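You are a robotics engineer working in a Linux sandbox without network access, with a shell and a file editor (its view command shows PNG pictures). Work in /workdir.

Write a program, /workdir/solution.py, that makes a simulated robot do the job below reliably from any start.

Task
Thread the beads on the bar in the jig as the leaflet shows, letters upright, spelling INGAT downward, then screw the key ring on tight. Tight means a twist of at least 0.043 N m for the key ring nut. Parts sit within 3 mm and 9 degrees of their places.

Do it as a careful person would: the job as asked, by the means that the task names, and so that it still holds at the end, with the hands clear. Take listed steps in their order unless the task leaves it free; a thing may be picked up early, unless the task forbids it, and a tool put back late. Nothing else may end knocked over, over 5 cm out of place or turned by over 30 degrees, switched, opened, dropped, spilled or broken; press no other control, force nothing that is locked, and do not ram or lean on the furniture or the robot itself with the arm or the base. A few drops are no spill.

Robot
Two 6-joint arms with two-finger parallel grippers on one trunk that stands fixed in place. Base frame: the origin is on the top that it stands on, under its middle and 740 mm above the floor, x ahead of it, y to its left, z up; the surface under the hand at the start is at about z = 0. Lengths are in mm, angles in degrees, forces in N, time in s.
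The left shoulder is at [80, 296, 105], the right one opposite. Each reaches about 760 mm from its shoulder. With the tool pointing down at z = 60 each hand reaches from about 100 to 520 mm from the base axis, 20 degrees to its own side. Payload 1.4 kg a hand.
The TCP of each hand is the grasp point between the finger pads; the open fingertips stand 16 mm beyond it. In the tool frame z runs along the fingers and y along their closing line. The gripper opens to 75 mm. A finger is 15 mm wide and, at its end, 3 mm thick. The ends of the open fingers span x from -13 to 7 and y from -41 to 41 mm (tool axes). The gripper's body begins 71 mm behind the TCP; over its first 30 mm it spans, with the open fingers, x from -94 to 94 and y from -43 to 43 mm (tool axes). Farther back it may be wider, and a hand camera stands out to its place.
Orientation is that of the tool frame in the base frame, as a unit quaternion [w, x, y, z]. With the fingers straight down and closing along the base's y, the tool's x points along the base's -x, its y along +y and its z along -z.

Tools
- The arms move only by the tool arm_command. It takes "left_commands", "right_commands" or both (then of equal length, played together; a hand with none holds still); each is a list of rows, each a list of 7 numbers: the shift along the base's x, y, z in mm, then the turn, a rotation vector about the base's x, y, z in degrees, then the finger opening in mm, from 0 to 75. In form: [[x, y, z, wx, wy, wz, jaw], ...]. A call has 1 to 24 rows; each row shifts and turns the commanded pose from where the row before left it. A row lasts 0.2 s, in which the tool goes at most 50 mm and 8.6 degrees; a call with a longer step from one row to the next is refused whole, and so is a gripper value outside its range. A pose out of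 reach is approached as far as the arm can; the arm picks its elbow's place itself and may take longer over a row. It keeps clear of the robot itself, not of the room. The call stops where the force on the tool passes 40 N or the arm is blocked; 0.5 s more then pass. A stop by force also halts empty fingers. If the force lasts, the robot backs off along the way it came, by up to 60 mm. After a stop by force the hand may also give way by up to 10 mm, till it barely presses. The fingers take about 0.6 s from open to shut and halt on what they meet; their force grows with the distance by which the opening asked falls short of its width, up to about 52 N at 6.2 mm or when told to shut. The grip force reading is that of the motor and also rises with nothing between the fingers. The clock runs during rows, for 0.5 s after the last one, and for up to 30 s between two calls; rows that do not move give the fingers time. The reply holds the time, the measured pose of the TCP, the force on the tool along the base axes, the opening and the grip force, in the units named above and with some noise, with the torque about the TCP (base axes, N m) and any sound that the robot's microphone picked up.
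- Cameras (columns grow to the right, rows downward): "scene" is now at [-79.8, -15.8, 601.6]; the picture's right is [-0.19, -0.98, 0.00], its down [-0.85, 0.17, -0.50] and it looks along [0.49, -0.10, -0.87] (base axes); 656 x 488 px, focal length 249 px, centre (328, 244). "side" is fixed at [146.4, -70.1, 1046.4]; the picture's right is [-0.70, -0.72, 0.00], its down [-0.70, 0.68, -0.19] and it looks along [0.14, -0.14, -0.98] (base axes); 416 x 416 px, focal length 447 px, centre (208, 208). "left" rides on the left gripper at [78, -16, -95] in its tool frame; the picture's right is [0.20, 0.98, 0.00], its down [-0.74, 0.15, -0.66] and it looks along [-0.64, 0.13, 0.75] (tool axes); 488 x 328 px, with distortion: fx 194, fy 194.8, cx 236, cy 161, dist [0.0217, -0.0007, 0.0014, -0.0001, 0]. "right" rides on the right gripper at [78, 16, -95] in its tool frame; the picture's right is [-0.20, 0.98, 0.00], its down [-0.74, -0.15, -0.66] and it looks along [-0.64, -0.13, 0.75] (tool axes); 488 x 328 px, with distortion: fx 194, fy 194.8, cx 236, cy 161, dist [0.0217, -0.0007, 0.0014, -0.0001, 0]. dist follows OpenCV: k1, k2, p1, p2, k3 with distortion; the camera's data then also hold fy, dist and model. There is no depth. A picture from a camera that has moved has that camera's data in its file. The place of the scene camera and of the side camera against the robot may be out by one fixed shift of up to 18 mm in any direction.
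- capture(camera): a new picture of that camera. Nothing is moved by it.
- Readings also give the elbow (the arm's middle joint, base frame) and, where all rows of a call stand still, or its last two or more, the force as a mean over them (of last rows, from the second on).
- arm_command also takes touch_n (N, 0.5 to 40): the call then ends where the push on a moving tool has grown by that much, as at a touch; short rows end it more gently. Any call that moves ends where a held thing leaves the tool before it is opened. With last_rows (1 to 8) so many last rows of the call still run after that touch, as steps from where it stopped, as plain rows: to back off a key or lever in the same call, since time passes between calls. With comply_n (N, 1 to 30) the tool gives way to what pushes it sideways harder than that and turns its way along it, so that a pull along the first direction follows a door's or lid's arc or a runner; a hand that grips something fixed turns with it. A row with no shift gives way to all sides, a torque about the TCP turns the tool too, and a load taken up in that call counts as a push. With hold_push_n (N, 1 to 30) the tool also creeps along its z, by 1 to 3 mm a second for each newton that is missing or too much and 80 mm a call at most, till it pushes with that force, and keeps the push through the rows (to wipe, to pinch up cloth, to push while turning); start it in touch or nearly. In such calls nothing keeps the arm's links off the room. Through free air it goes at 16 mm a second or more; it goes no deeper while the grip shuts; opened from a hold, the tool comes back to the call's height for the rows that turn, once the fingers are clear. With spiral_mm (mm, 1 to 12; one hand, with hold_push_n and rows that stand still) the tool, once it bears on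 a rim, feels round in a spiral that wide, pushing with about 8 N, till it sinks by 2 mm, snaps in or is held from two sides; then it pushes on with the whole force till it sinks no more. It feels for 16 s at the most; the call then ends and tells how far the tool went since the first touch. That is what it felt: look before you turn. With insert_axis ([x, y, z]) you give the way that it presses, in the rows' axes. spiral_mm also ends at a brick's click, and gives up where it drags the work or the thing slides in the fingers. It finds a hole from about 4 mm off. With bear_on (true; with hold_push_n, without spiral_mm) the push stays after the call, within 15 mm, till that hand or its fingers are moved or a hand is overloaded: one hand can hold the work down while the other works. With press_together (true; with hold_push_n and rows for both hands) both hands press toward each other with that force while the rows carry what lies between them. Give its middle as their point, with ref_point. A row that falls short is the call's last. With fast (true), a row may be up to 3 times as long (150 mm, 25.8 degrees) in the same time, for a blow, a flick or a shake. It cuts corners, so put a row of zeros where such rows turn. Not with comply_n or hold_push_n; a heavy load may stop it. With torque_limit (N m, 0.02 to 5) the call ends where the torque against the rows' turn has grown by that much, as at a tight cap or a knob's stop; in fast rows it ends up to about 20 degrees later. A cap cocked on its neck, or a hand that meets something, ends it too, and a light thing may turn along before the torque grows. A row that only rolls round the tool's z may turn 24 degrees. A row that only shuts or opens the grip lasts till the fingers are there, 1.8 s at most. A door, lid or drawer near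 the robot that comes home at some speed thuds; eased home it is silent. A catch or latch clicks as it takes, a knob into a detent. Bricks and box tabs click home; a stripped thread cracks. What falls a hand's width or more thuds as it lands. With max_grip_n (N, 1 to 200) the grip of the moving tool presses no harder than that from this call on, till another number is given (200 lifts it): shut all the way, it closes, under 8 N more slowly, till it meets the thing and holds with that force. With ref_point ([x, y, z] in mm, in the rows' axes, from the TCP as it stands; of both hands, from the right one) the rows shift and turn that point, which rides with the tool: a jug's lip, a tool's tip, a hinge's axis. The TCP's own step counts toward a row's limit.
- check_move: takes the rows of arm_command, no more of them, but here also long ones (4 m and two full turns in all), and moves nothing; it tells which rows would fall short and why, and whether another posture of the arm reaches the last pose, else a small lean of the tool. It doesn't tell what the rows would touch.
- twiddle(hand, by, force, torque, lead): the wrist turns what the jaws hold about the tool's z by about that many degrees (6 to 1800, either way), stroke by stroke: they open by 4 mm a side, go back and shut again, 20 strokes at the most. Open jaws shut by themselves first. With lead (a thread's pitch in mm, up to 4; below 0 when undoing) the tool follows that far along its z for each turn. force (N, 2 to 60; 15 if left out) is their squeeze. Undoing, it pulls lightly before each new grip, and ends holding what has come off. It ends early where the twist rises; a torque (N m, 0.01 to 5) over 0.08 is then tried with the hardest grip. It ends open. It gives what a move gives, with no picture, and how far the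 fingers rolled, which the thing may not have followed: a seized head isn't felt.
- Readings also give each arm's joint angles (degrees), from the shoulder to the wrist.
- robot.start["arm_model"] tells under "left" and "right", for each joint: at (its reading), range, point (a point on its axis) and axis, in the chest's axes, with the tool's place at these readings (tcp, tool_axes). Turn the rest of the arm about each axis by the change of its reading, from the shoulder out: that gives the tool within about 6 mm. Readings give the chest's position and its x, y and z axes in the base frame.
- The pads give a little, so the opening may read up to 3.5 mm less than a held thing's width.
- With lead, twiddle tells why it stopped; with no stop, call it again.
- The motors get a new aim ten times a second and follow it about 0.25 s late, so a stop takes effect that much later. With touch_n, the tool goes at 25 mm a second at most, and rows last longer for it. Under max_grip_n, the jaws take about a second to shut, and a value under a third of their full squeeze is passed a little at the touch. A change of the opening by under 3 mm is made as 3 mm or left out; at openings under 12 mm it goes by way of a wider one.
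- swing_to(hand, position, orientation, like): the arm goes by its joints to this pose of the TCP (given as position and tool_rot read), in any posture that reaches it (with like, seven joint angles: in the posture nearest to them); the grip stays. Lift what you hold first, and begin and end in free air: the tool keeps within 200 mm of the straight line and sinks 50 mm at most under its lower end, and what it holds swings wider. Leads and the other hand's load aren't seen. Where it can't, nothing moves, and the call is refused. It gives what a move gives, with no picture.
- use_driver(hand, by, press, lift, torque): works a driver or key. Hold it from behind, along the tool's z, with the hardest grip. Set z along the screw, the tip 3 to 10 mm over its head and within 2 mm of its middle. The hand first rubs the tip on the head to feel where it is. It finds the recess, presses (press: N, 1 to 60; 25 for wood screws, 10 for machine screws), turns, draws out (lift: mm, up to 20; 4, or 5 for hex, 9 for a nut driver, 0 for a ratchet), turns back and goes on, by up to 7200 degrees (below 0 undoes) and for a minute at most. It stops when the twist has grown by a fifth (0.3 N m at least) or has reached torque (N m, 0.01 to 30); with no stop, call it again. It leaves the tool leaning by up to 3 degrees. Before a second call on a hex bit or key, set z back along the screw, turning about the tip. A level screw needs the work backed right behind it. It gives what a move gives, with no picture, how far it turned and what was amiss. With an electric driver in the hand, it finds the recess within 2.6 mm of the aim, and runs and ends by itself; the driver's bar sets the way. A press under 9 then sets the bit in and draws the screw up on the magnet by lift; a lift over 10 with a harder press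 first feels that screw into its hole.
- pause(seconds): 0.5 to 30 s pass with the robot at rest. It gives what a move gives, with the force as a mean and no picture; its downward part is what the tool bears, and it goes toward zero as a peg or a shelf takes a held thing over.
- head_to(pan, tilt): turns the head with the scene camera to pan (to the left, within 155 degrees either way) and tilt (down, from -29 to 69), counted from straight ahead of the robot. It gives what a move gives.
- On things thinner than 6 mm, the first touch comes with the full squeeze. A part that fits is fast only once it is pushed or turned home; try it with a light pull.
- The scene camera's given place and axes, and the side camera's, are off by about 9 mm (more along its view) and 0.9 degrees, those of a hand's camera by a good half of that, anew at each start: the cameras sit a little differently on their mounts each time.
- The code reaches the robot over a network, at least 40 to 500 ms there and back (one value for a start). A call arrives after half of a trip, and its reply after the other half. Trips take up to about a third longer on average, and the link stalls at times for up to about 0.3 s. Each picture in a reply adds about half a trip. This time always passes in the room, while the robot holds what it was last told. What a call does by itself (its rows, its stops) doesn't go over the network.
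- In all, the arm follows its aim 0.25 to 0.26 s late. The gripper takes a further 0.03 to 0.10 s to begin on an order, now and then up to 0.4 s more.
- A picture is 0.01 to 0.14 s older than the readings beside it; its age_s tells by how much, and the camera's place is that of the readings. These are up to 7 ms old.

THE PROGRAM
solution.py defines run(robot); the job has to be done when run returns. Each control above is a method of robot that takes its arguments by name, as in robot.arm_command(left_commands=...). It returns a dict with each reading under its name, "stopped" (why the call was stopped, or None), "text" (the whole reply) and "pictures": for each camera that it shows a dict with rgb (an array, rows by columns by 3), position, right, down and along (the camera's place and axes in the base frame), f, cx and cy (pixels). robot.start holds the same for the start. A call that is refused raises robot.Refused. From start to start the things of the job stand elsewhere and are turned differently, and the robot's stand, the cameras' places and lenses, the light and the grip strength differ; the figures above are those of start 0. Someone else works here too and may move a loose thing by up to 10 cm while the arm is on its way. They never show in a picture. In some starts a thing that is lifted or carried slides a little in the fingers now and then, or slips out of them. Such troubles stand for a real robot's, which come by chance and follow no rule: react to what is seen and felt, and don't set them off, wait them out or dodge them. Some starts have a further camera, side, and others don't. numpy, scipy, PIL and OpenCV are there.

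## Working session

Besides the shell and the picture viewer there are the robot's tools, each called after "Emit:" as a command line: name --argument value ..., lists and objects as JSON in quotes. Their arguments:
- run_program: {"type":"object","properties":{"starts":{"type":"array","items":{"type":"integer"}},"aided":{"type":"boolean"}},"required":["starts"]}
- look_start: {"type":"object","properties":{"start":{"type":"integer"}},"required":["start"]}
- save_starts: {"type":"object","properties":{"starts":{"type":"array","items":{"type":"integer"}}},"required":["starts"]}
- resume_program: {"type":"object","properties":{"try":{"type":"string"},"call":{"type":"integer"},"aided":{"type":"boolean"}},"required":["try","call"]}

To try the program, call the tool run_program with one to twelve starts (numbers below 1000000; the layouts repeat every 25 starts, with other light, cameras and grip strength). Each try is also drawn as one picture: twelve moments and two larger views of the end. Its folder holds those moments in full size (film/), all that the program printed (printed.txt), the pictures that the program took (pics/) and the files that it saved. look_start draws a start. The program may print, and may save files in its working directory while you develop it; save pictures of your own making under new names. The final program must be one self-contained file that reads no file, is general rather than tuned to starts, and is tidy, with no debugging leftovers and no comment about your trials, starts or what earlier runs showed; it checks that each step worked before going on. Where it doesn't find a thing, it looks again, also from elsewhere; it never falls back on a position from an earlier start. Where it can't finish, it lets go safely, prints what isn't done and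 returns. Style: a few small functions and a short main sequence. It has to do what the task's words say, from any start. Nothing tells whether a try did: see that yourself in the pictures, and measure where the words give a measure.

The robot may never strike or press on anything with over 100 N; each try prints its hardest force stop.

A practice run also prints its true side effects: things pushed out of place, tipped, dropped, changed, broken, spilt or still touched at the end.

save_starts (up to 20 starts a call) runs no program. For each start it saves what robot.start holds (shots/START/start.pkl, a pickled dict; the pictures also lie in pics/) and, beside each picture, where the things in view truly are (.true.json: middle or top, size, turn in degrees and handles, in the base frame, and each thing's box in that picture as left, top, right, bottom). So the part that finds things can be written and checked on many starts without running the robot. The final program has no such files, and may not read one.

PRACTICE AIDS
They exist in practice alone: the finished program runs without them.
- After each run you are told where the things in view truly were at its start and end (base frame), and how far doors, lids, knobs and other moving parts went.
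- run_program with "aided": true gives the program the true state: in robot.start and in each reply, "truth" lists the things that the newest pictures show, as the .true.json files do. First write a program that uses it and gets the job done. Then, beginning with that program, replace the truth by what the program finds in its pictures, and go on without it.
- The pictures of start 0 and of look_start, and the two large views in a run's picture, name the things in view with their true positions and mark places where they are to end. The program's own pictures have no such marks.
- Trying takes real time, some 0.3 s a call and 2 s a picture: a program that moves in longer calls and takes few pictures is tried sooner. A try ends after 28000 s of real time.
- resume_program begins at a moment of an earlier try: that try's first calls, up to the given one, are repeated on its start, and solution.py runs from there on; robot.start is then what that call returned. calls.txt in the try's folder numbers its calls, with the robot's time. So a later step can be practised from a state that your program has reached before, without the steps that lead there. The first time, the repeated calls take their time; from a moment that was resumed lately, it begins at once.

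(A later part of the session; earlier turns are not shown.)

View /workdir/tmp/m.png

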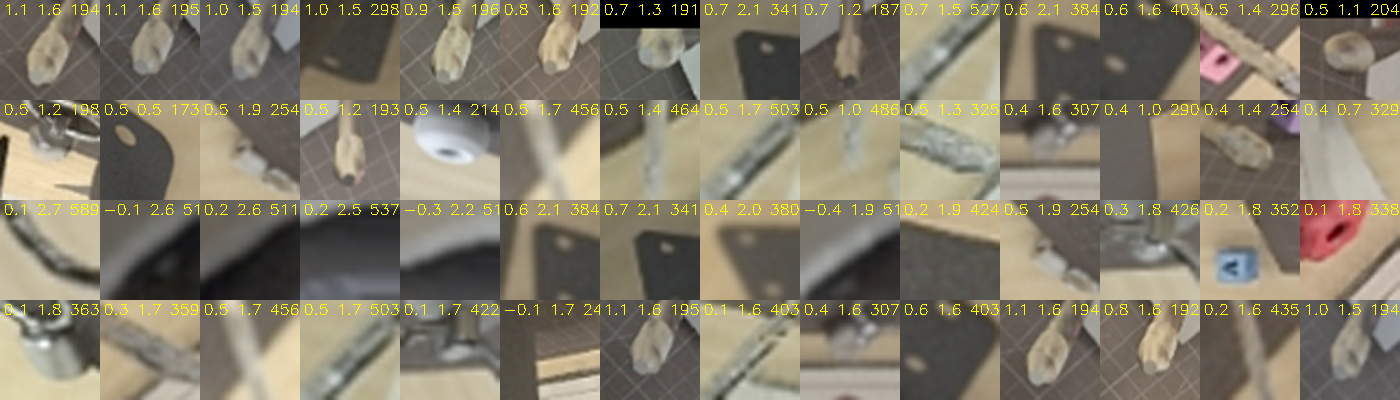

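```bash
cd /workdir && wc -l src/*.py && cat src/00_head.py src/10_kin.py src/20_view.py src/30_arm.py
```

```text
  123 src/00_head.py
   60 src/10_kin.py
  237 src/20_view.py
  186 src/30_arm.py
  109 src/50_parts.py
  114 src/55_sight.py
  136 src/60_bench.py
  101 src/65_find.py
  119 src/70_plan.py
  144 src/80_handle.py
   41 src/85_screw.py
   15 src/90_main.py
 1385 total
"""Threads the charm's beads on the bar in the jig and screws the key ring on.

The grid on the bead board gives each hand picture its true pose. From such pictures the
arms are calibrated, and all places are kept in the board's frame (mm; z = 0 on the table,
y toward the leaflet). A pose is a 4 x 4 matrix.
"""
import itertools
from collections import namedtuple
from contextlib import suppress

import cv2
import numpy as np
from numpy.linalg import inv, norm
from scipy.optimize import least_squares, minimize
from scipy.spatial.distance import cdist
from scipy.spatial.transform import Rotation

# From the bar's foot up, as on the leaflet: colour, shape and letter.
CHARM = [("red", "flower", ""), ("purple", "cube", "T"), ("blue", "cube", "A"), ("green", "cube", "G"),
         ("yellow", "cube", "N"), ("pink", "cube", "I"), ("white", "round", ""), ("steel", "nut", "")]
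SPARES = [("orange", "cube", "S"), ("teal", "cube", "E")]

X, Y, Z = np.eye(3)
BOARD_HALF, BOARD_TOP = np.array([280.0, 115.0]), 8.0
JIG_HALF, JIG_TOP = np.array([35.0, 25.0]), 30.0
BAR, BAR_TOP = np.array([0.0, -20.0]), 142.0
FOOT_TOP, BEAD, KEY_RING_TOP = 35.0, 14.0, 178.0
CUSHION, WALL = np.array([220.0, -45.0]), 385.0
LEAFLET_HALF, LEAFLET_DEPTH, LEAFLET_BACK, LEAFLET_HEIGHT = 210.0, 135.0, 193.0, 265.0


class Trouble(Exception):
    """A step did not work out."""


# ---------------------------------------------------------------- geometry

def pose(rot=np.eye(3), at=(0, 0, 0)):
    rot, at = np.asarray(rot, float), np.asarray(at, float)
    out = np.zeros(np.broadcast_shapes(rot.shape[:-2], at.shape[:-1]) + (4, 4))
    out[..., :3, :3], out[..., :3, 3], out[..., 3, 3] = rot, at, 1
    return out


def turn(vector):
    """The rotation matrices of rotation vectors in degrees."""
    vector = np.asarray(vector, float)
    rots = Rotation.from_rotvec(np.radians(vector.reshape(-1, 3))).as_matrix()
    return rots.reshape(vector.shape + (3,))


def spin(axis, degrees):
    return turn(np.multiply.outer(degrees, axis))


def turn_of(frames):
    """The rotation vectors of poses or rotation matrices, in degrees."""
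    rots = Rotation.from_matrix(frames[..., :3, :3].reshape(-1, 3, 3))
    return rots.as_rotvec(degrees=True).reshape(frames.shape[:-2] + (3,))


def shifted(frames, by):
    return pose(frames[..., :3, :3], frames[..., :3, 3] + by)


def change(old, new):
    """Shift and turn from one pose to another, as in a row of arm_command."""
    return np.concatenate([(new - old)[..., :3, 3], turn_of(new @ inv(old))], -1)


def moved(frames, by):
    """Poses after such a change."""
    return pose(turn(by[..., 3:]) @ frames[..., :3, :3], frames[..., :3, 3] + by[..., :3])


def apply(frames, points):
    at = frames[..., :3, 3] if np.ndim(points) == 1 else frames[..., None, :3, 3]
    return np.asarray(points, float) @ frames[..., :3, :3].swapaxes(-1, -2) + at


def span(low, high, step):
    return np.linspace(low, high, int(np.ceil(abs(high - low) / step)) + 1)


def lattice(*axes):
    return np.stack(np.meshgrid(*axes, indexing="ij"), -1).reshape(-1, len(axes)).astype(float)


def circle(radius, height, count=24):
    return spin(Z, np.arange(count) * 360 / count) @ [radius, 0, height]


def outline(half, step):
    """Points along a level rectangle's sides, and their outward normals."""
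    points, normals = [], []
    for axis, sign in itertools.product((0, 1), (1, -1)):
        normal, along = sign * np.eye(3)[axis], np.eye(3)[1 - axis]
        for s in span(3 - half[1 - axis], half[1 - axis] - 3, step):
            points.append(normal * half[axis] + along * s)
            normals.append(normal)
    return np.array(points), np.array(normals)


def block(half, top):
    """The corners of a box that stands on the table."""
    return lattice([-1, 1], [-1, 1], [0, 1]) * [*half, top]


def box_gap(points, middle, half):
    beyond = abs(points - middle) - half
    return norm(np.maximum(beyond, 0), axis=-1) + np.minimum(beyond.max(-1), 0)


def pole_gap(points, place, radius, top):
    aside, above = norm(points[..., :2] - place, axis=-1) - radius, points[..., 2] - top
    return np.hypot(np.maximum(aside, 0), np.maximum(above, 0)) + np.minimum(np.maximum(aside, above), 0)


def ground(places):
    inside = np.minimum(BOARD_HALF[0] - abs(places[..., 0]), BOARD_HALF[1] - abs(places[..., 1]))
    return BOARD_TOP * np.clip(inside - 0.5, 0, 1)


# ---------------------------------------------------------------- kinematics

UPPER_ARM, FOREARM, CROOK, WRIST_DROP = 264.0, 252.24, 13.76, 74.0
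SHOULDER, WRIST = np.array([20.0, 0, 105]), np.array([-44.0, 0, -166.25])
DOWN = np.diag([-1.0, 1, -1])
LOW_STOP = np.array([-125.0, -45, 2, -88, -88, -118])
HIGH_STOP = np.array([125.0, 118, 175, 88, 88, 118])


def skeleton(q):
    """Shoulder, elbow, forearm's end and wrist in the frame of the arm's foot."""
    lean = np.radians(np.cumsum(q[..., 1:4], -1) - [0, CROOK, 0])
    links = np.stack([np.sin(lean), 0 * lean, np.cos(lean)], -1) * [[UPPER_ARM], [FOREARM], [WRIST_DROP]]
    points = SHOULDER + np.cumsum(np.concatenate([0 * links[..., :1, :], links], -2), -2)
    return points @ spin(Z, -q[..., 0])


def tool_of(q):
    """The tool's pose in the frame of the arm's foot."""
    rot = (spin(Z, q[..., 0]) @ spin(Y, q[..., 1:4].sum(-1) - 180) @ spin(X, -q[..., 4])
           @ spin(Z, -q[..., 5]) @ DOWN)
    return pose(rot, skeleton(q)[..., 3, :] - rot @ WRIST)


def joints_of(tool):
    """The joint angles for poses of the tool; far beyond the stops if out of reach."""
    wrist = apply(tool, WRIST)
    pan = np.arctan2(wrist[..., 1], wrist[..., 0])
    rot = spin(Z, -np.degrees(pan)) @ tool[..., :3, :3] @ DOWN
    pitch = np.arctan2(rot[..., 0, 2], rot[..., 2, 2])
    out = norm(wrist[..., :2], axis=-1) - SHOULDER[0] + WRIST_DROP * np.sin(pitch)
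    up = wrist[..., 2] - SHOULDER[2] + WRIST_DROP * np.cos(pitch)
    cosine = (out ** 2 + up ** 2 - UPPER_ARM ** 2 - FOREARM ** 2) / (2 * UPPER_ARM * FOREARM)
    bend = np.arccos(np.clip(cosine, -1, 1))
    lift = np.arctan2(out, up) - np.arctan2(FOREARM * np.sin(bend), UPPER_ARM + FOREARM * np.cos(bend))
    q = np.degrees(np.stack([pan, lift, bend, pitch - lift - bend + np.pi,
                             np.arcsin(np.clip(rot[..., 1, 2], -1, 1)),
                             np.arctan2(-rot[..., 1, 0], rot[..., 1, 1])], -1))
    return q + [0, 0, CROOK, -CROOK, 0, 0] - 999.0 * (cosine[..., None] > 0.98)


def leeway(q):
    """Degrees to the nearest stop, beyond what friction takes."""
    return np.minimum(q - LOW_STOP, HIGH_STOP - q).min(-1) - 1.5


def loads(q):
    """How much the arm's weight bears on each joint, roughly from -1 to 1."""
    lean = np.radians(np.cumsum(q[..., 1:4], -1))
    sine, sideways, none = np.sin(lean), np.radians(q[..., 4]), 0 * q[..., 0]
    hand = sine[..., 2] * (1 + np.cos(sideways)) / 2
    return np.stack([none, (sine[..., 0] + sine[..., 1]) / 2, sine[..., 1] + 0.3 * hand - 1, hand,
                     -np.sin(sideways) * np.cos(lean[..., 2]), none], -1)


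def friction(q):
    """By how many degrees each joint trails its aim."""
    return np.array([0.52, 0.2 + 1.7 * abs(loads(q)[1]), 0.95, 0.85, 0.95, 0.78])


# ---------------------------------------------------------------- pictures

class View:
    """A picture without distortion, and the pose of its camera."""

    def __init__(self, picture):
        self.lens = np.array([[picture["f"], 0, picture["cx"]],
                              [0, picture.get("fy", picture["f"]), picture["cy"]], [0, 0, 1.0]])
        rgb = picture["rgb"].astype(np.float32)
        if picture.get("dist") is not None:
            maps = cv2.initUndistortRectifyMap(self.lens, np.array(picture["dist"], float), None,
                                               self.lens, rgb.shape[1::-1], cv2.CV_32F)
            rgb = cv2.remap(rgb, *maps, cv2.INTER_CUBIC, borderMode=cv2.BORDER_REPLICATE)
        self.rgb = np.clip(rgb, 0, 255)
        self.grey = np.log(self.rgb.mean(2) + 8)
        self.hidden = np.zeros(self.grey.shape, bool)
        axes = np.array([picture["right"], picture["down"], picture["along"]]).T
        self.pose = pose(Rotation.from_matrix(axes).as_matrix(), picture["position"])

    def pixels(self, points):
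        seen = (np.asarray(points, float) - self.pose[:3, 3]) @ self.pose[:3, :3] @ self.lens.T
        return np.where(seen[..., 2:] > 5, seen[..., :2] / np.maximum(seen[..., 2:], 5), -9e3)

    def rays(self, pixels):
        """Directions in the camera's own axes."""
        pixels = np.asarray(pixels, float)
        return np.concatenate([pixels, np.ones_like(pixels[..., :1])], -1) @ inv(self.lens).T

    def on_level(self, pixels, height):
        way = self.rays(pixels) @ self.pose[:3, :3].T
        return self.pose[:3, 3] + way * (height - self.pose[2, 3]) / np.minimum(way[..., 2:], -1e-3)

    def hide(self, corners):
        self.hidden = self.hidden | self.covered(corners)

    def covered(self, corners):
        """The pixels that a convex body covers, as far as it lies before the camera."""
        local = apply(inv(self.pose), corners)
        front, back = local[local[:, 2] > 10], local[local[:, 2] <= 10]
        share = (front[:, None, 2:] - 10) / (front[:, None, 2:] - back[:, 2:])
        local = np.vstack([front, (front[:, None] + share * (back - front[:, None])).reshape(-1, 3)])
        mask = np.zeros(self.grey.shape, np.uint8)
        if len(local):
            hull = cv2.convexHull(np.round(self.pixels(apply(self.pose, local)) * 8).astype(np.int32))
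            cv2.fillConvexPoly(mask, hull, 1, shift=3)
        return mask > 0

    def sample(self, image, points):
        """The values of an image at points in space; NaN outside of the picture."""
        where = self.pixels(points).astype(np.float32)
        flat = np.resize(where.reshape(-1, 2), (-(-where.size // 2000), 1000, 2))
        values = cv2.remap(image, flat, None, cv2.INTER_LINEAR, borderValue=(np.nan,) * 4)
        return values.reshape(-1, *image.shape[2:])[:where.size // 2].reshape(
            where.shape[:-1] + image.shape[2:])


def board_match(view, frames):
    """How well the edges of board and jig show, for each of some poses of the board."""
    image = np.where(view.hidden, np.nan, view.grey)

    def grey(points):
        return view.sample(image, apply(frames, points))

    edge, out = outline(BOARD_HALF, 5)
    around = np.fmax(grey(edge + 4 * out + BOARD_TOP * Z), grey(edge + 4 * out))
    score = np.nansum(np.clip(around - grey(edge - 4 * out + BOARD_TOP * Z), 0, 0.6), 1)
    edge, out = outline(JIG_HALF, 2.5)
    edge = edge + [*BAR, JIG_TOP]
    return score + np.nansum(np.clip(grey(edge - 4 * out) - grey(edge + 4 * out), 0, 0.6), 1)


def find_board(view):
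    """The board's pose in the frame of the scene view, and how well it shows there."""
    step = 5.0
    xs, ys = span(-200, 900, step), span(-800, 800, step)
    top = view.sample(view.grey, lattice(xs, ys, [BOARD_TOP]).reshape(len(xs), len(ys), 3))
    middle = np.nanmean(np.nanpercentile(top, [15, 85]))
    bright = np.nan_to_num(np.clip((top - middle) / 0.3, -1, 1))
    cells = lattice(*[span(-340, 340, step)] * 2, [0])
    best = (-np.inf,)
    for yaw in range(0, 180, 3):
        gap = (np.abs(cells @ turn(Z * yaw))[:, :2] - BOARD_HALF).max(1)
        kernel = 1.0 * ((gap > 0) & (gap < 25)) - 0.4 * (gap < 0)
        match = cv2.filter2D(bright, -1, kernel.reshape(137, 137), borderType=cv2.BORDER_CONSTANT)
        i, j = np.unravel_index(match.argmax(), match.shape)
        best = max(best, (match[i, j], xs[i], ys[j], yaw))
    _, x, y, yaw = best
    yaw += 180 * (turn(Z * yaw)[:2, 1] @ [x, y] < 0)
    found = np.array([x, y, 0, yaw])
    for reach in (12, 6, 3, 1.5):
        tries = found + lattice(*[np.linspace(-reach, reach, 5)] * 3, np.linspace(-1, 1, 5) * reach / 5)
        score = board_match(view, pose(spin(Z, tries[:, 3]), tries[:, :3]))
        found = tries[np.argsort(score)[-5:]].mean(0)
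    return pose(turn(Z * found[3]), found[:3]), score.max()


def find_leaflet(view):
    """The pose of the middle of the leaflet's front edge; the view is in the board's frame."""
    blue = np.log(view.rgb[..., 2] + 8) - np.log(view.rgb[..., 0] + 8)
    up = np.array([0, LEAFLET_DEPTH, LEAFLET_HEIGHT])
    way = up / norm(up)
    foot = np.outer(span(-200, 200, 8), X)
    side = np.outer(span(0.05, 0.95, 0.03), up)
    edge = np.vstack([foot, foot + up, side + LEAFLET_HALF * X, side - LEAFLET_HALF * X])
    out = np.repeat([-way, way, X, -X], [len(foot), len(foot), len(side), len(side)], 0)

    def match(tries):
        rots = spin(Z, -tries[:, 2])
        inner, outer = ((edge + s * out) @ rots + (tries * [1, 1, 0])[:, None] for s in (-4, 4))
        paper = view.sample(blue, inner) - view.sample(blue, outer)
        light = view.sample(view.grey, inner) - view.sample(view.grey, outer)
        return np.nansum(np.clip(paper, 0, 0.2) + np.clip(light, 0, 0.15), 1)

    tries = lattice(span(-200, 200, 8), span(125, 260, 5), span(-15, 15, 1.5))
    found = tries[np.concatenate([match(part) for part in np.array_split(tries, 20)]).argmax()]
    tries = found + lattice(span(-8, 8, 2), span(-5, 5, 1), span(-1.5, 1.5, 0.5))
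    x, y, yaw = tries[np.argsort(match(tries))[-10:]].mean(0)
    return pose(turn(Z * yaw), (x, y, 0))


def grid_points(view):
    """Points on thin bright lines: their pixels, the lines' normals, strength and ground."""
    smooth = cv2.GaussianBlur(view.grey, (0, 0), 1.1)
    gx, gy, xx, yy, xy = (cv2.Sobel(smooth, -1, a, b, scale=(a + b) / 8)
                          for a, b in ((1, 0), (0, 1), (2, 0), (0, 2), (1, 1)))
    spread = np.hypot((xx - yy) / 2, xy)
    strength = spread - (xx + yy) / 2
    angle = np.arctan2(-2 * xy, yy - xx) / 2
    normal = np.dstack([np.cos(angle), np.sin(angle)])
    offset = (gx * normal[..., 0] + gy * normal[..., 1]) / np.maximum(strength, 1e-6)
    ground = cv2.medianBlur(view.grey, 5)
    flat = cv2.morphologyEx(ground, cv2.MORPH_GRADIENT, np.ones((7, 7), np.uint8)) < 0.35
    good = flat & (abs(offset) < 0.55) & (strength > 0.005) & (spread > 0.3 * strength)
    good[:3] = good[view.hidden] = good[:, :3] = good[:, -3:] = False
    pixels = np.argwhere(good)[:, ::-1] + offset[good, None] * normal[good]
    return pixels, normal[good], strength[good], ground[good]


class GridFit:
    """Fits a view's pose to the board's 10 mm grid, from one patch outward."""
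    ORIGIN = np.array([0.0, 5.0, BOARD_TOP])

    def __init__(self, view):
        pixels, normal, strength, ground = grid_points(view)
        self.start = shifted(view.pose, -self.ORIGIN)
        rays, places = view.rays(pixels), view.on_level(pixels, BOARD_TOP)
        across = np.c_[normal, -(normal * rays[:, :2]).sum(1)] @ view.pose[:3, :3].T
        slant = np.arctan2(abs(across[:, 1]), abs(across[:, 0])) - np.pi / 4
        depth = (places - view.pose[:3, 3]) @ view.pose[:3, 2]
        good = ((abs(places[:, :2]) < BOARD_HALF + 12).all(1) & (abs(slant) > 0.35)
                & (depth ** 2 < 3 * view.lens[0, 0] * self.start[2, 3]))
        if good.sum() < 200:
            raise Trouble("no grid in view")
        good &= ground < np.percentile(ground[good], 30) + 0.5
        good &= strength >= np.sort(strength[good])[-3000:][0]
        self.rays, self.places = rays[good], (places[good] - self.ORIGIN)[:, :2]
        self.axis = (slant[good] > 0).astype(int)
        self.weight = np.minimum(strength[good] / np.percentile(strength[good], 75), 1) ** 2

    def step(self, camera, weight, scale, lines=None):
        way, index = self.rays @ camera[:3, :3].T, (np.arange(len(self.axis)), self.axis)
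        reach = -way * camera[2, 3] / way[:, 2:]
        place = (reach + camera[:3, 3])[index]
        self.miss = (place + 5) % 10 - 5 if lines is None else place - lines
        slope = np.eye(3)[self.axis]
        slope[:, 2] = -way[index] / way[:, 2]
        jac = np.c_[slope, np.radians(np.cross(reach, slope))]
        weighted = jac.T * weight / (1 + (self.miss / scale) ** 2) ** 2
        self.firmness = weighted @ jac + np.diag([0.001] * 3 + [0.03] * 3)
        return moved(camera, -np.linalg.solve(self.firmness, weighted @ self.miss))

    def grow(self, seed):
        far = norm(self.places - seed, axis=1)
        lines, weight = np.zeros(len(far)), self.weight * (far < 30)
        for axis in (0, 1):
            some = (self.axis == axis) & (far < 30)
            waves = lattice(*[np.linspace(-0.024, 0.024, 17)] * 2) + np.eye(2)[axis] / 10
            phases = waves @ (self.places[some] - seed).T
            sums = np.exp(2j * np.pi * phases) @ self.weight[some]
            count = phases[abs(sums).argmax()] - np.angle(sums[abs(sums).argmax()]) / 2 / np.pi
            lines[some] = 10 * (np.round(count) + np.round(seed[axis] / 10))
            weight[some] *= abs(count - np.round(count)) < 0.2
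        camera = self.start
        for scale in (100, 100, 2):
            camera = self.step(camera, weight, scale, lines)
        for radius, scale in itertools.product((35, 45, 60, 80, 110, 150, 220, 600, 600), (1.5, 0.8)):
            camera = self.step(camera, self.weight * (far < radius), scale)
        hits = np.bincount(self.axis, self.weight * np.cos(self.miss * np.pi / 5), 2)
        return camera, (hits / (np.bincount(self.axis, self.weight, 2) + 10)).min()

    def solve(self):
        """The camera's pose, but for whole cells of the grid."""
        seeds = self.places[::max(1, len(self.places) // 60)]
        near = norm(self.places - seeds[:, None], axis=2) < 30
        rich = np.minimum(near @ (self.weight * self.axis), near @ (self.weight * (1 - self.axis)))
        for _ in range(4):
            seed = seeds[rich.argmax()]
            rich[norm(seeds - seed, axis=1) < 30] = -1
            camera, score = self.grow(seed)
            if score > 0.75:
                cells = np.round((camera - self.start)[:2, 3] / 10)
                return shifted(camera, self.ORIGIN - [*cells * 10, 0])
        raise Trouble("the grid does not fit")


def fix_on_grid(view, doubt):
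    """Sets the view's true pose, which lies about doubt mm from the present one.

    Gives the matrix that weighs an error of this pose, as a shift and a turn.
    """
    fit = GridFit(view)
    guess, view.pose = view.pose, fit.solve()
    shifts = 10 * lattice(*[span(-1, 1, 1 / (1 + doubt // 4))] * 2, [0]) * (1 + doubt // 4)
    score = board_match(view, pose(at=-shifts))
    score -= (norm(shifts + (view.pose - guess)[:3, 3] * [1, 1, 0], axis=1) / doubt) ** 2 / 2
    view.pose = shifted(view.pose, shifts[score.argmax()])
    miss = change(guess, view.pose)
    if score.max() - np.sort(score)[-2] < 3 or max(abs(miss[2]), 2 * norm(miss[3:])) > 4 * doubt:
        view.pose = guess
        raise Trouble("the grid leaves the camera's place in doubt")
    return np.linalg.cholesky(inv(inv(fit.firmness) + np.diag([0.4] * 3 + [0.13] * 3) ** 2)).T


def find_fingertips(brightest):
    """The pixels of the open fingers' two tips, in the brightest of many grey pictures."""
    smooth = cv2.resize(brightest, None, fx=4, fy=4, interpolation=cv2.INTER_CUBIC)
    tips = []
    for left, right in ((150, 236), (236, 330)):
        patch = np.exp(smooth[400:800, 4 * left:4 * right])
        dark, bright = np.percentile(patch[-80:], 10), np.percentile(patch[:200], 20)
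        labels = cv2.connectedComponents((patch < (dark + bright) / 2).astype(np.uint8))[1]
        rows, columns = np.nonzero(labels == np.bincount(labels[-1])[1:].argmax() + 1)
        end = rows < rows.min() + 8
        tips.append((np.array([columns[end].mean() + 4 * left, rows[end].mean() + 400]) - 1.5) / 4)
    return np.array(tips)


# ---------------------------------------------------------------- arms

FINGERTIPS = np.array([[5.7, -39.05, 16], [5.7, 39.05, 16]])
FINGER = np.array([[-6, 0, 17], [7, 0, 17], [7, 4, 17], [-6, 4, 17],
                   [-60, 0, -62], [14, 0, -62], [14, 34, -62], [-60, 34, -62.0]])
RAIL = lattice([-60, 16], [-75, 75], [-60, -85])
MIRROR = np.array([[1, 1, 1, 1], [1, -1, 1, 1]])
FINGER_BALLS = np.array([[3.5, 1, 12.5, 3.5], [-3, 1, 12.5, 3.5], [2, 2, 2, 6], [-10, 2, 2, 6],
                         [1, 4, -13, 9], [-16, 4, -13, 9], [-1, 7, -33, 13], [-27, 7, -33, 13],
                         [-2, 17, -60, 18], [-30, 17, -58, 21], [-56, 16, -62, 18], [-80, 16, -68, 16]])
HAND_BALLS = np.array([[-24, 25, -82, 23], [-24, -25, -82, 23], [-66, 25, -86, 25], [-66, -25, -86, 25],
                       [-44, 0, -118, 33], [-44, 0, -166, 40], [0, 6, -116, 12], [25, 9, -115, 12],
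                       [50, 12, -114, 12], [85, 16, -108, 21.0]])
LINK_SHARES = np.vstack([np.linspace(*np.eye(4)[i:i + 2], 6)[1:] for i in (0, 1)] + [[0, 0, 0.5, 0.5]])
USUAL_ERRORS = np.array([[0, 0, 0, 0, 0, 0], [0, 0, 0, 0, 0, 0], [0, 0.6, -0.6, 0.9, -0.6, 0], [0] * 6])
ROW_UNITS = np.repeat([0.1, 0.01], 3)
ERROR_SIZES = np.array([[20, 20, 10, 1, 1, 1], [0.5, 1, 1, 4, 1, 2], [0.5] * 6, [4, 4, 10, 0.5, 0.5, 0.5]])


class Arm:
    """One arm: its calibration, its camera, and moves that make up for the joints' friction."""

    def __init__(self, robot, side, board):
        self.robot, self.side = robot, side
        self.foot = pose(at=(60, 300 if side == "left" else -300, 0))
        self.stand = inv(board) @ self.foot
        self.command = None
        self.read(robot.start)
        self.jaw, self.extra = 75.0, np.zeros((2, 6))
        self.eye = View(robot.start["pictures"][side])
        self.mount = inv(self.foot @ tool_of(self.q)) @ self.eye.pose
        self.errors, self.rest, self.fixes = USUAL_ERRORS, np.zeros(6), []
        self.brightest, self.tips, self.balance = self.eye.grey, None, 0
        self.load, self.held = None, None

    def read(self, reply):
        rot = Rotation.from_quat(np.roll(reply[self.side + "_tool_rot"], -1)).as_matrix()
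        tool = inv(self.foot) @ pose(rot, reply[self.side + "_position"])
        self.q, self.opening = joints_of(tool), reply[self.side + "_opening"]
        self.stopped = reply.get("stopped") or "out of reach" in reply.get("text", "") and "out of reach"
        if self.stopped or self.command is None:
            self.command = tool

    def model(self, q, errors):
        """The true poses of the tool, and the camera's in the tool's frame."""
        stand, offset, sag, mount = errors
        return (moved(self.stand, stand) @ tool_of(q + offset + sag * loads(q)),
                self.mount @ moved(np.eye(4), mount))

    def tool(self, q=None):
        return moved(self.model(self.q if q is None else q, self.errors)[0], self.rest)

    def camera(self, tools):
        return tools @ self.mount @ moved(np.eye(4), self.errors[3])

    def joints(self, tools):
        stand, offset, sag, _ = self.errors
        q = joints_of(inv(moved(self.stand, stand)) @ moved(tools, -self.rest))
        return q - offset - sag * loads(q - offset)

    def heading(self, places):
        """The direction from the arm's foot to places, in degrees."""
        way = np.asarray(places)[..., :2] - self.stand[:2, 3]
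        return np.degrees(np.arctan2(way[..., 1], way[..., 0]))

    def margin(self):
        """The room to keep around the arm, which is less once it is calibrated."""
        return 18 if len(self.fixes) > 2 else 45

    def calibrate(self):
        """Fits the errors of stand, joints and camera mount to the fixed pictures."""
        q, cameras, weights = map(np.array, zip(*self.fixes[:15], *self.fixes[15:][-45:]))

        def misses(flat):
            tools, mount = self.model(q, flat.reshape(4, 6))
            tips = []
            if self.tips is not None:
                self.eye.pose = mount
                tips = (self.eye.pixels(FINGERTIPS) - self.tips).ravel()
            return np.r_[(weights @ change(tools @ mount, cameras)[..., None]).ravel(),
                         np.repeat(tips, 8), (flat - USUAL_ERRORS.ravel()) / ERROR_SIZES.ravel()]

        self.errors = least_squares(misses, self.errors.ravel(), loss="soft_l1", f_scale=2,
                                    x_scale=ERROR_SIZES.ravel(), ftol=1e-3).x.reshape(4, 6)

    def look(self):
        """A picture by the hand's camera, in its true pose if the grid shows."""
        view = View(self.robot.capture(camera=self.side)["pictures"][self.side])
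        view.pose = self.camera(np.eye(4))
        view.hide(RAIL)
        for sign in (1, -1):
            view.hide((FINGER + Y * self.opening / 2) * [1, sign, 1])
        if self.opening > 74:
            self.brightest = np.maximum(self.brightest, view.grey)
        view.pose = self.camera(self.tool())
        try:
            weight = fix_on_grid(view, max(2.0, 15 / (1 + len(self.fixes))))
        except Trouble:
            view.fixed = False
            return view
        if len(self.fixes) < 15 or abs(self.q - self.fixes[-1][0]).max() > 8:
            self.fixes.append((self.q, view.pose, weight))
            self.calibrate()
        tool, mount = self.model(self.q, self.errors)
        self.rest, view.fixed = change(tool, view.pose @ inv(mount)), True
        return view

    def play(self, aims, step=30.0, **options):
        """Commands the tool through joint angles, by so many mm a row; tells whether it got through."""
        rows, last = [], joints_of(self.command)
        for aim in np.clip(aims, LOW_STOP + 0.5, HIGH_STOP - 0.5):
            rough = np.diff(tool_of(np.linspace(last, aim, 9))[:, :3, 3], axis=0)
            count = max(norm(rough, axis=1).max() * 8 / step, abs(aim - last).sum() / 8.4)
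            for frame in tool_of(np.linspace(last, aim, int(count) + 2)[1:]):
                row = np.round(change(self.command, frame) / ROW_UNITS) * ROW_UNITS
                self.command = moved(self.command, row)
                rows.append(row.tolist() + [self.jaw])
            last = aim
        for first in range(0, len(rows), 24):
            self.read(self.robot.arm_command(**{self.side + "_commands": rows[first:first + 24]}, **options))
            if self.stopped:
                return False
        return True

    def send(self, path, step=30.0, **options):
        """Goes through joint angles. The aims lead by what friction takes, and relax at the end."""
        aims, here, ways = [], self.q, np.zeros(6)
        for q in path:
            ways, here = np.where(abs(q - here) > 0.02, np.sign(q - here), ways), q
            aims.append(q + ways * (friction(q) + np.where(ways > 0, *self.extra)))
        if not self.play(aims + [aims[-1]] * 3 + [here], step, **options):
            return False
        short = np.clip(ways * (here - self.q), -0.5, 0.5)
        self.extra = np.clip(self.extra + 0.7 * short * [ways > 0, ways < 0], -0.5, 0.7)
        return True

    def settle(self, target, allowed, frame=np.eye(4), tries=12):
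        """Brings a frame that rides on the tool to a pose; gives the miss as a multiple of the allowed.

        Every joint that moves lands a little at random, so each try moves as few as will do.
        """
        for _ in range(tries):
            here = self.tool() @ frame
            miss = change(here, target) / allowed
            if norm(miss) < 1:
                break
            effect = change(here, self.tool(self.q + np.eye(6)) @ frame) / allowed
            choices = lattice(*[[0, 1]] * 6)[1:]
            effects = choices[..., None] * effect
            steps = np.linalg.solve(effects @ effects.swapaxes(1, 2) + 0.02 * np.eye(6),
                                    (effects @ miss)[..., None])[..., 0]
            scatter = 0.09 * norm(effect, axis=1)
            cost = norm(steps @ effect - miss, axis=1) ** 2 + choices @ scatter ** 2
            if not self.send([self.q + steps[cost.argmin()]], step=12):
                break
        return norm(change(self.tool() @ frame, target) / allowed)

    def glide(self, target, speed=8.0, **options):
        """Takes the tool in a straight line to a pose, by so many mm a row."""
        here = self.tool()
        way = change(here, target)
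        count = int(max(norm(way[:3]) / speed, norm(way[3:]) / 6)) + 1
        path = self.joints(moved(here, np.outer(np.arange(1, count + 1) / count, way)))
        if leeway(path).min() < -4:
            raise Trouble("out of reach")
        return self.send(path, **options)

    def grip(self, jaw, force=15.0):
        """Sets the fingers' opening; gives the one that they reach."""
        self.jaw = float(jaw)
        self.read(self.robot.arm_command(**{self.side + "_commands": [[0.0] * 6 + [self.jaw]] * 2},
                                         max_grip_n=force))
        return self.opening

    def holds(self):
        return self.jaw == 0 and self.opening > 8

    def balls(self, q, jaw):
        """Centres and radii of balls that cover the arm; the first four cover the fingertips."""
        fingers = np.repeat(FINGER_BALLS + [0, jaw / 2, 0, 0], 2, 0) * np.tile(MIRROR, (len(FINGER_BALLS), 1))
        hand = np.vstack([fingers, HAND_BALLS * MIRROR[int(self.side == "left")]])
        bones = apply(moved(self.stand, self.errors[0]), LINK_SHARES @ skeleton(q))
        return (np.concatenate([apply(self.tool(q), hand[:, :3]), bones], -2),
                np.r_[hand[:, 3], [45.0] * len(LINK_SHARES)])
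```

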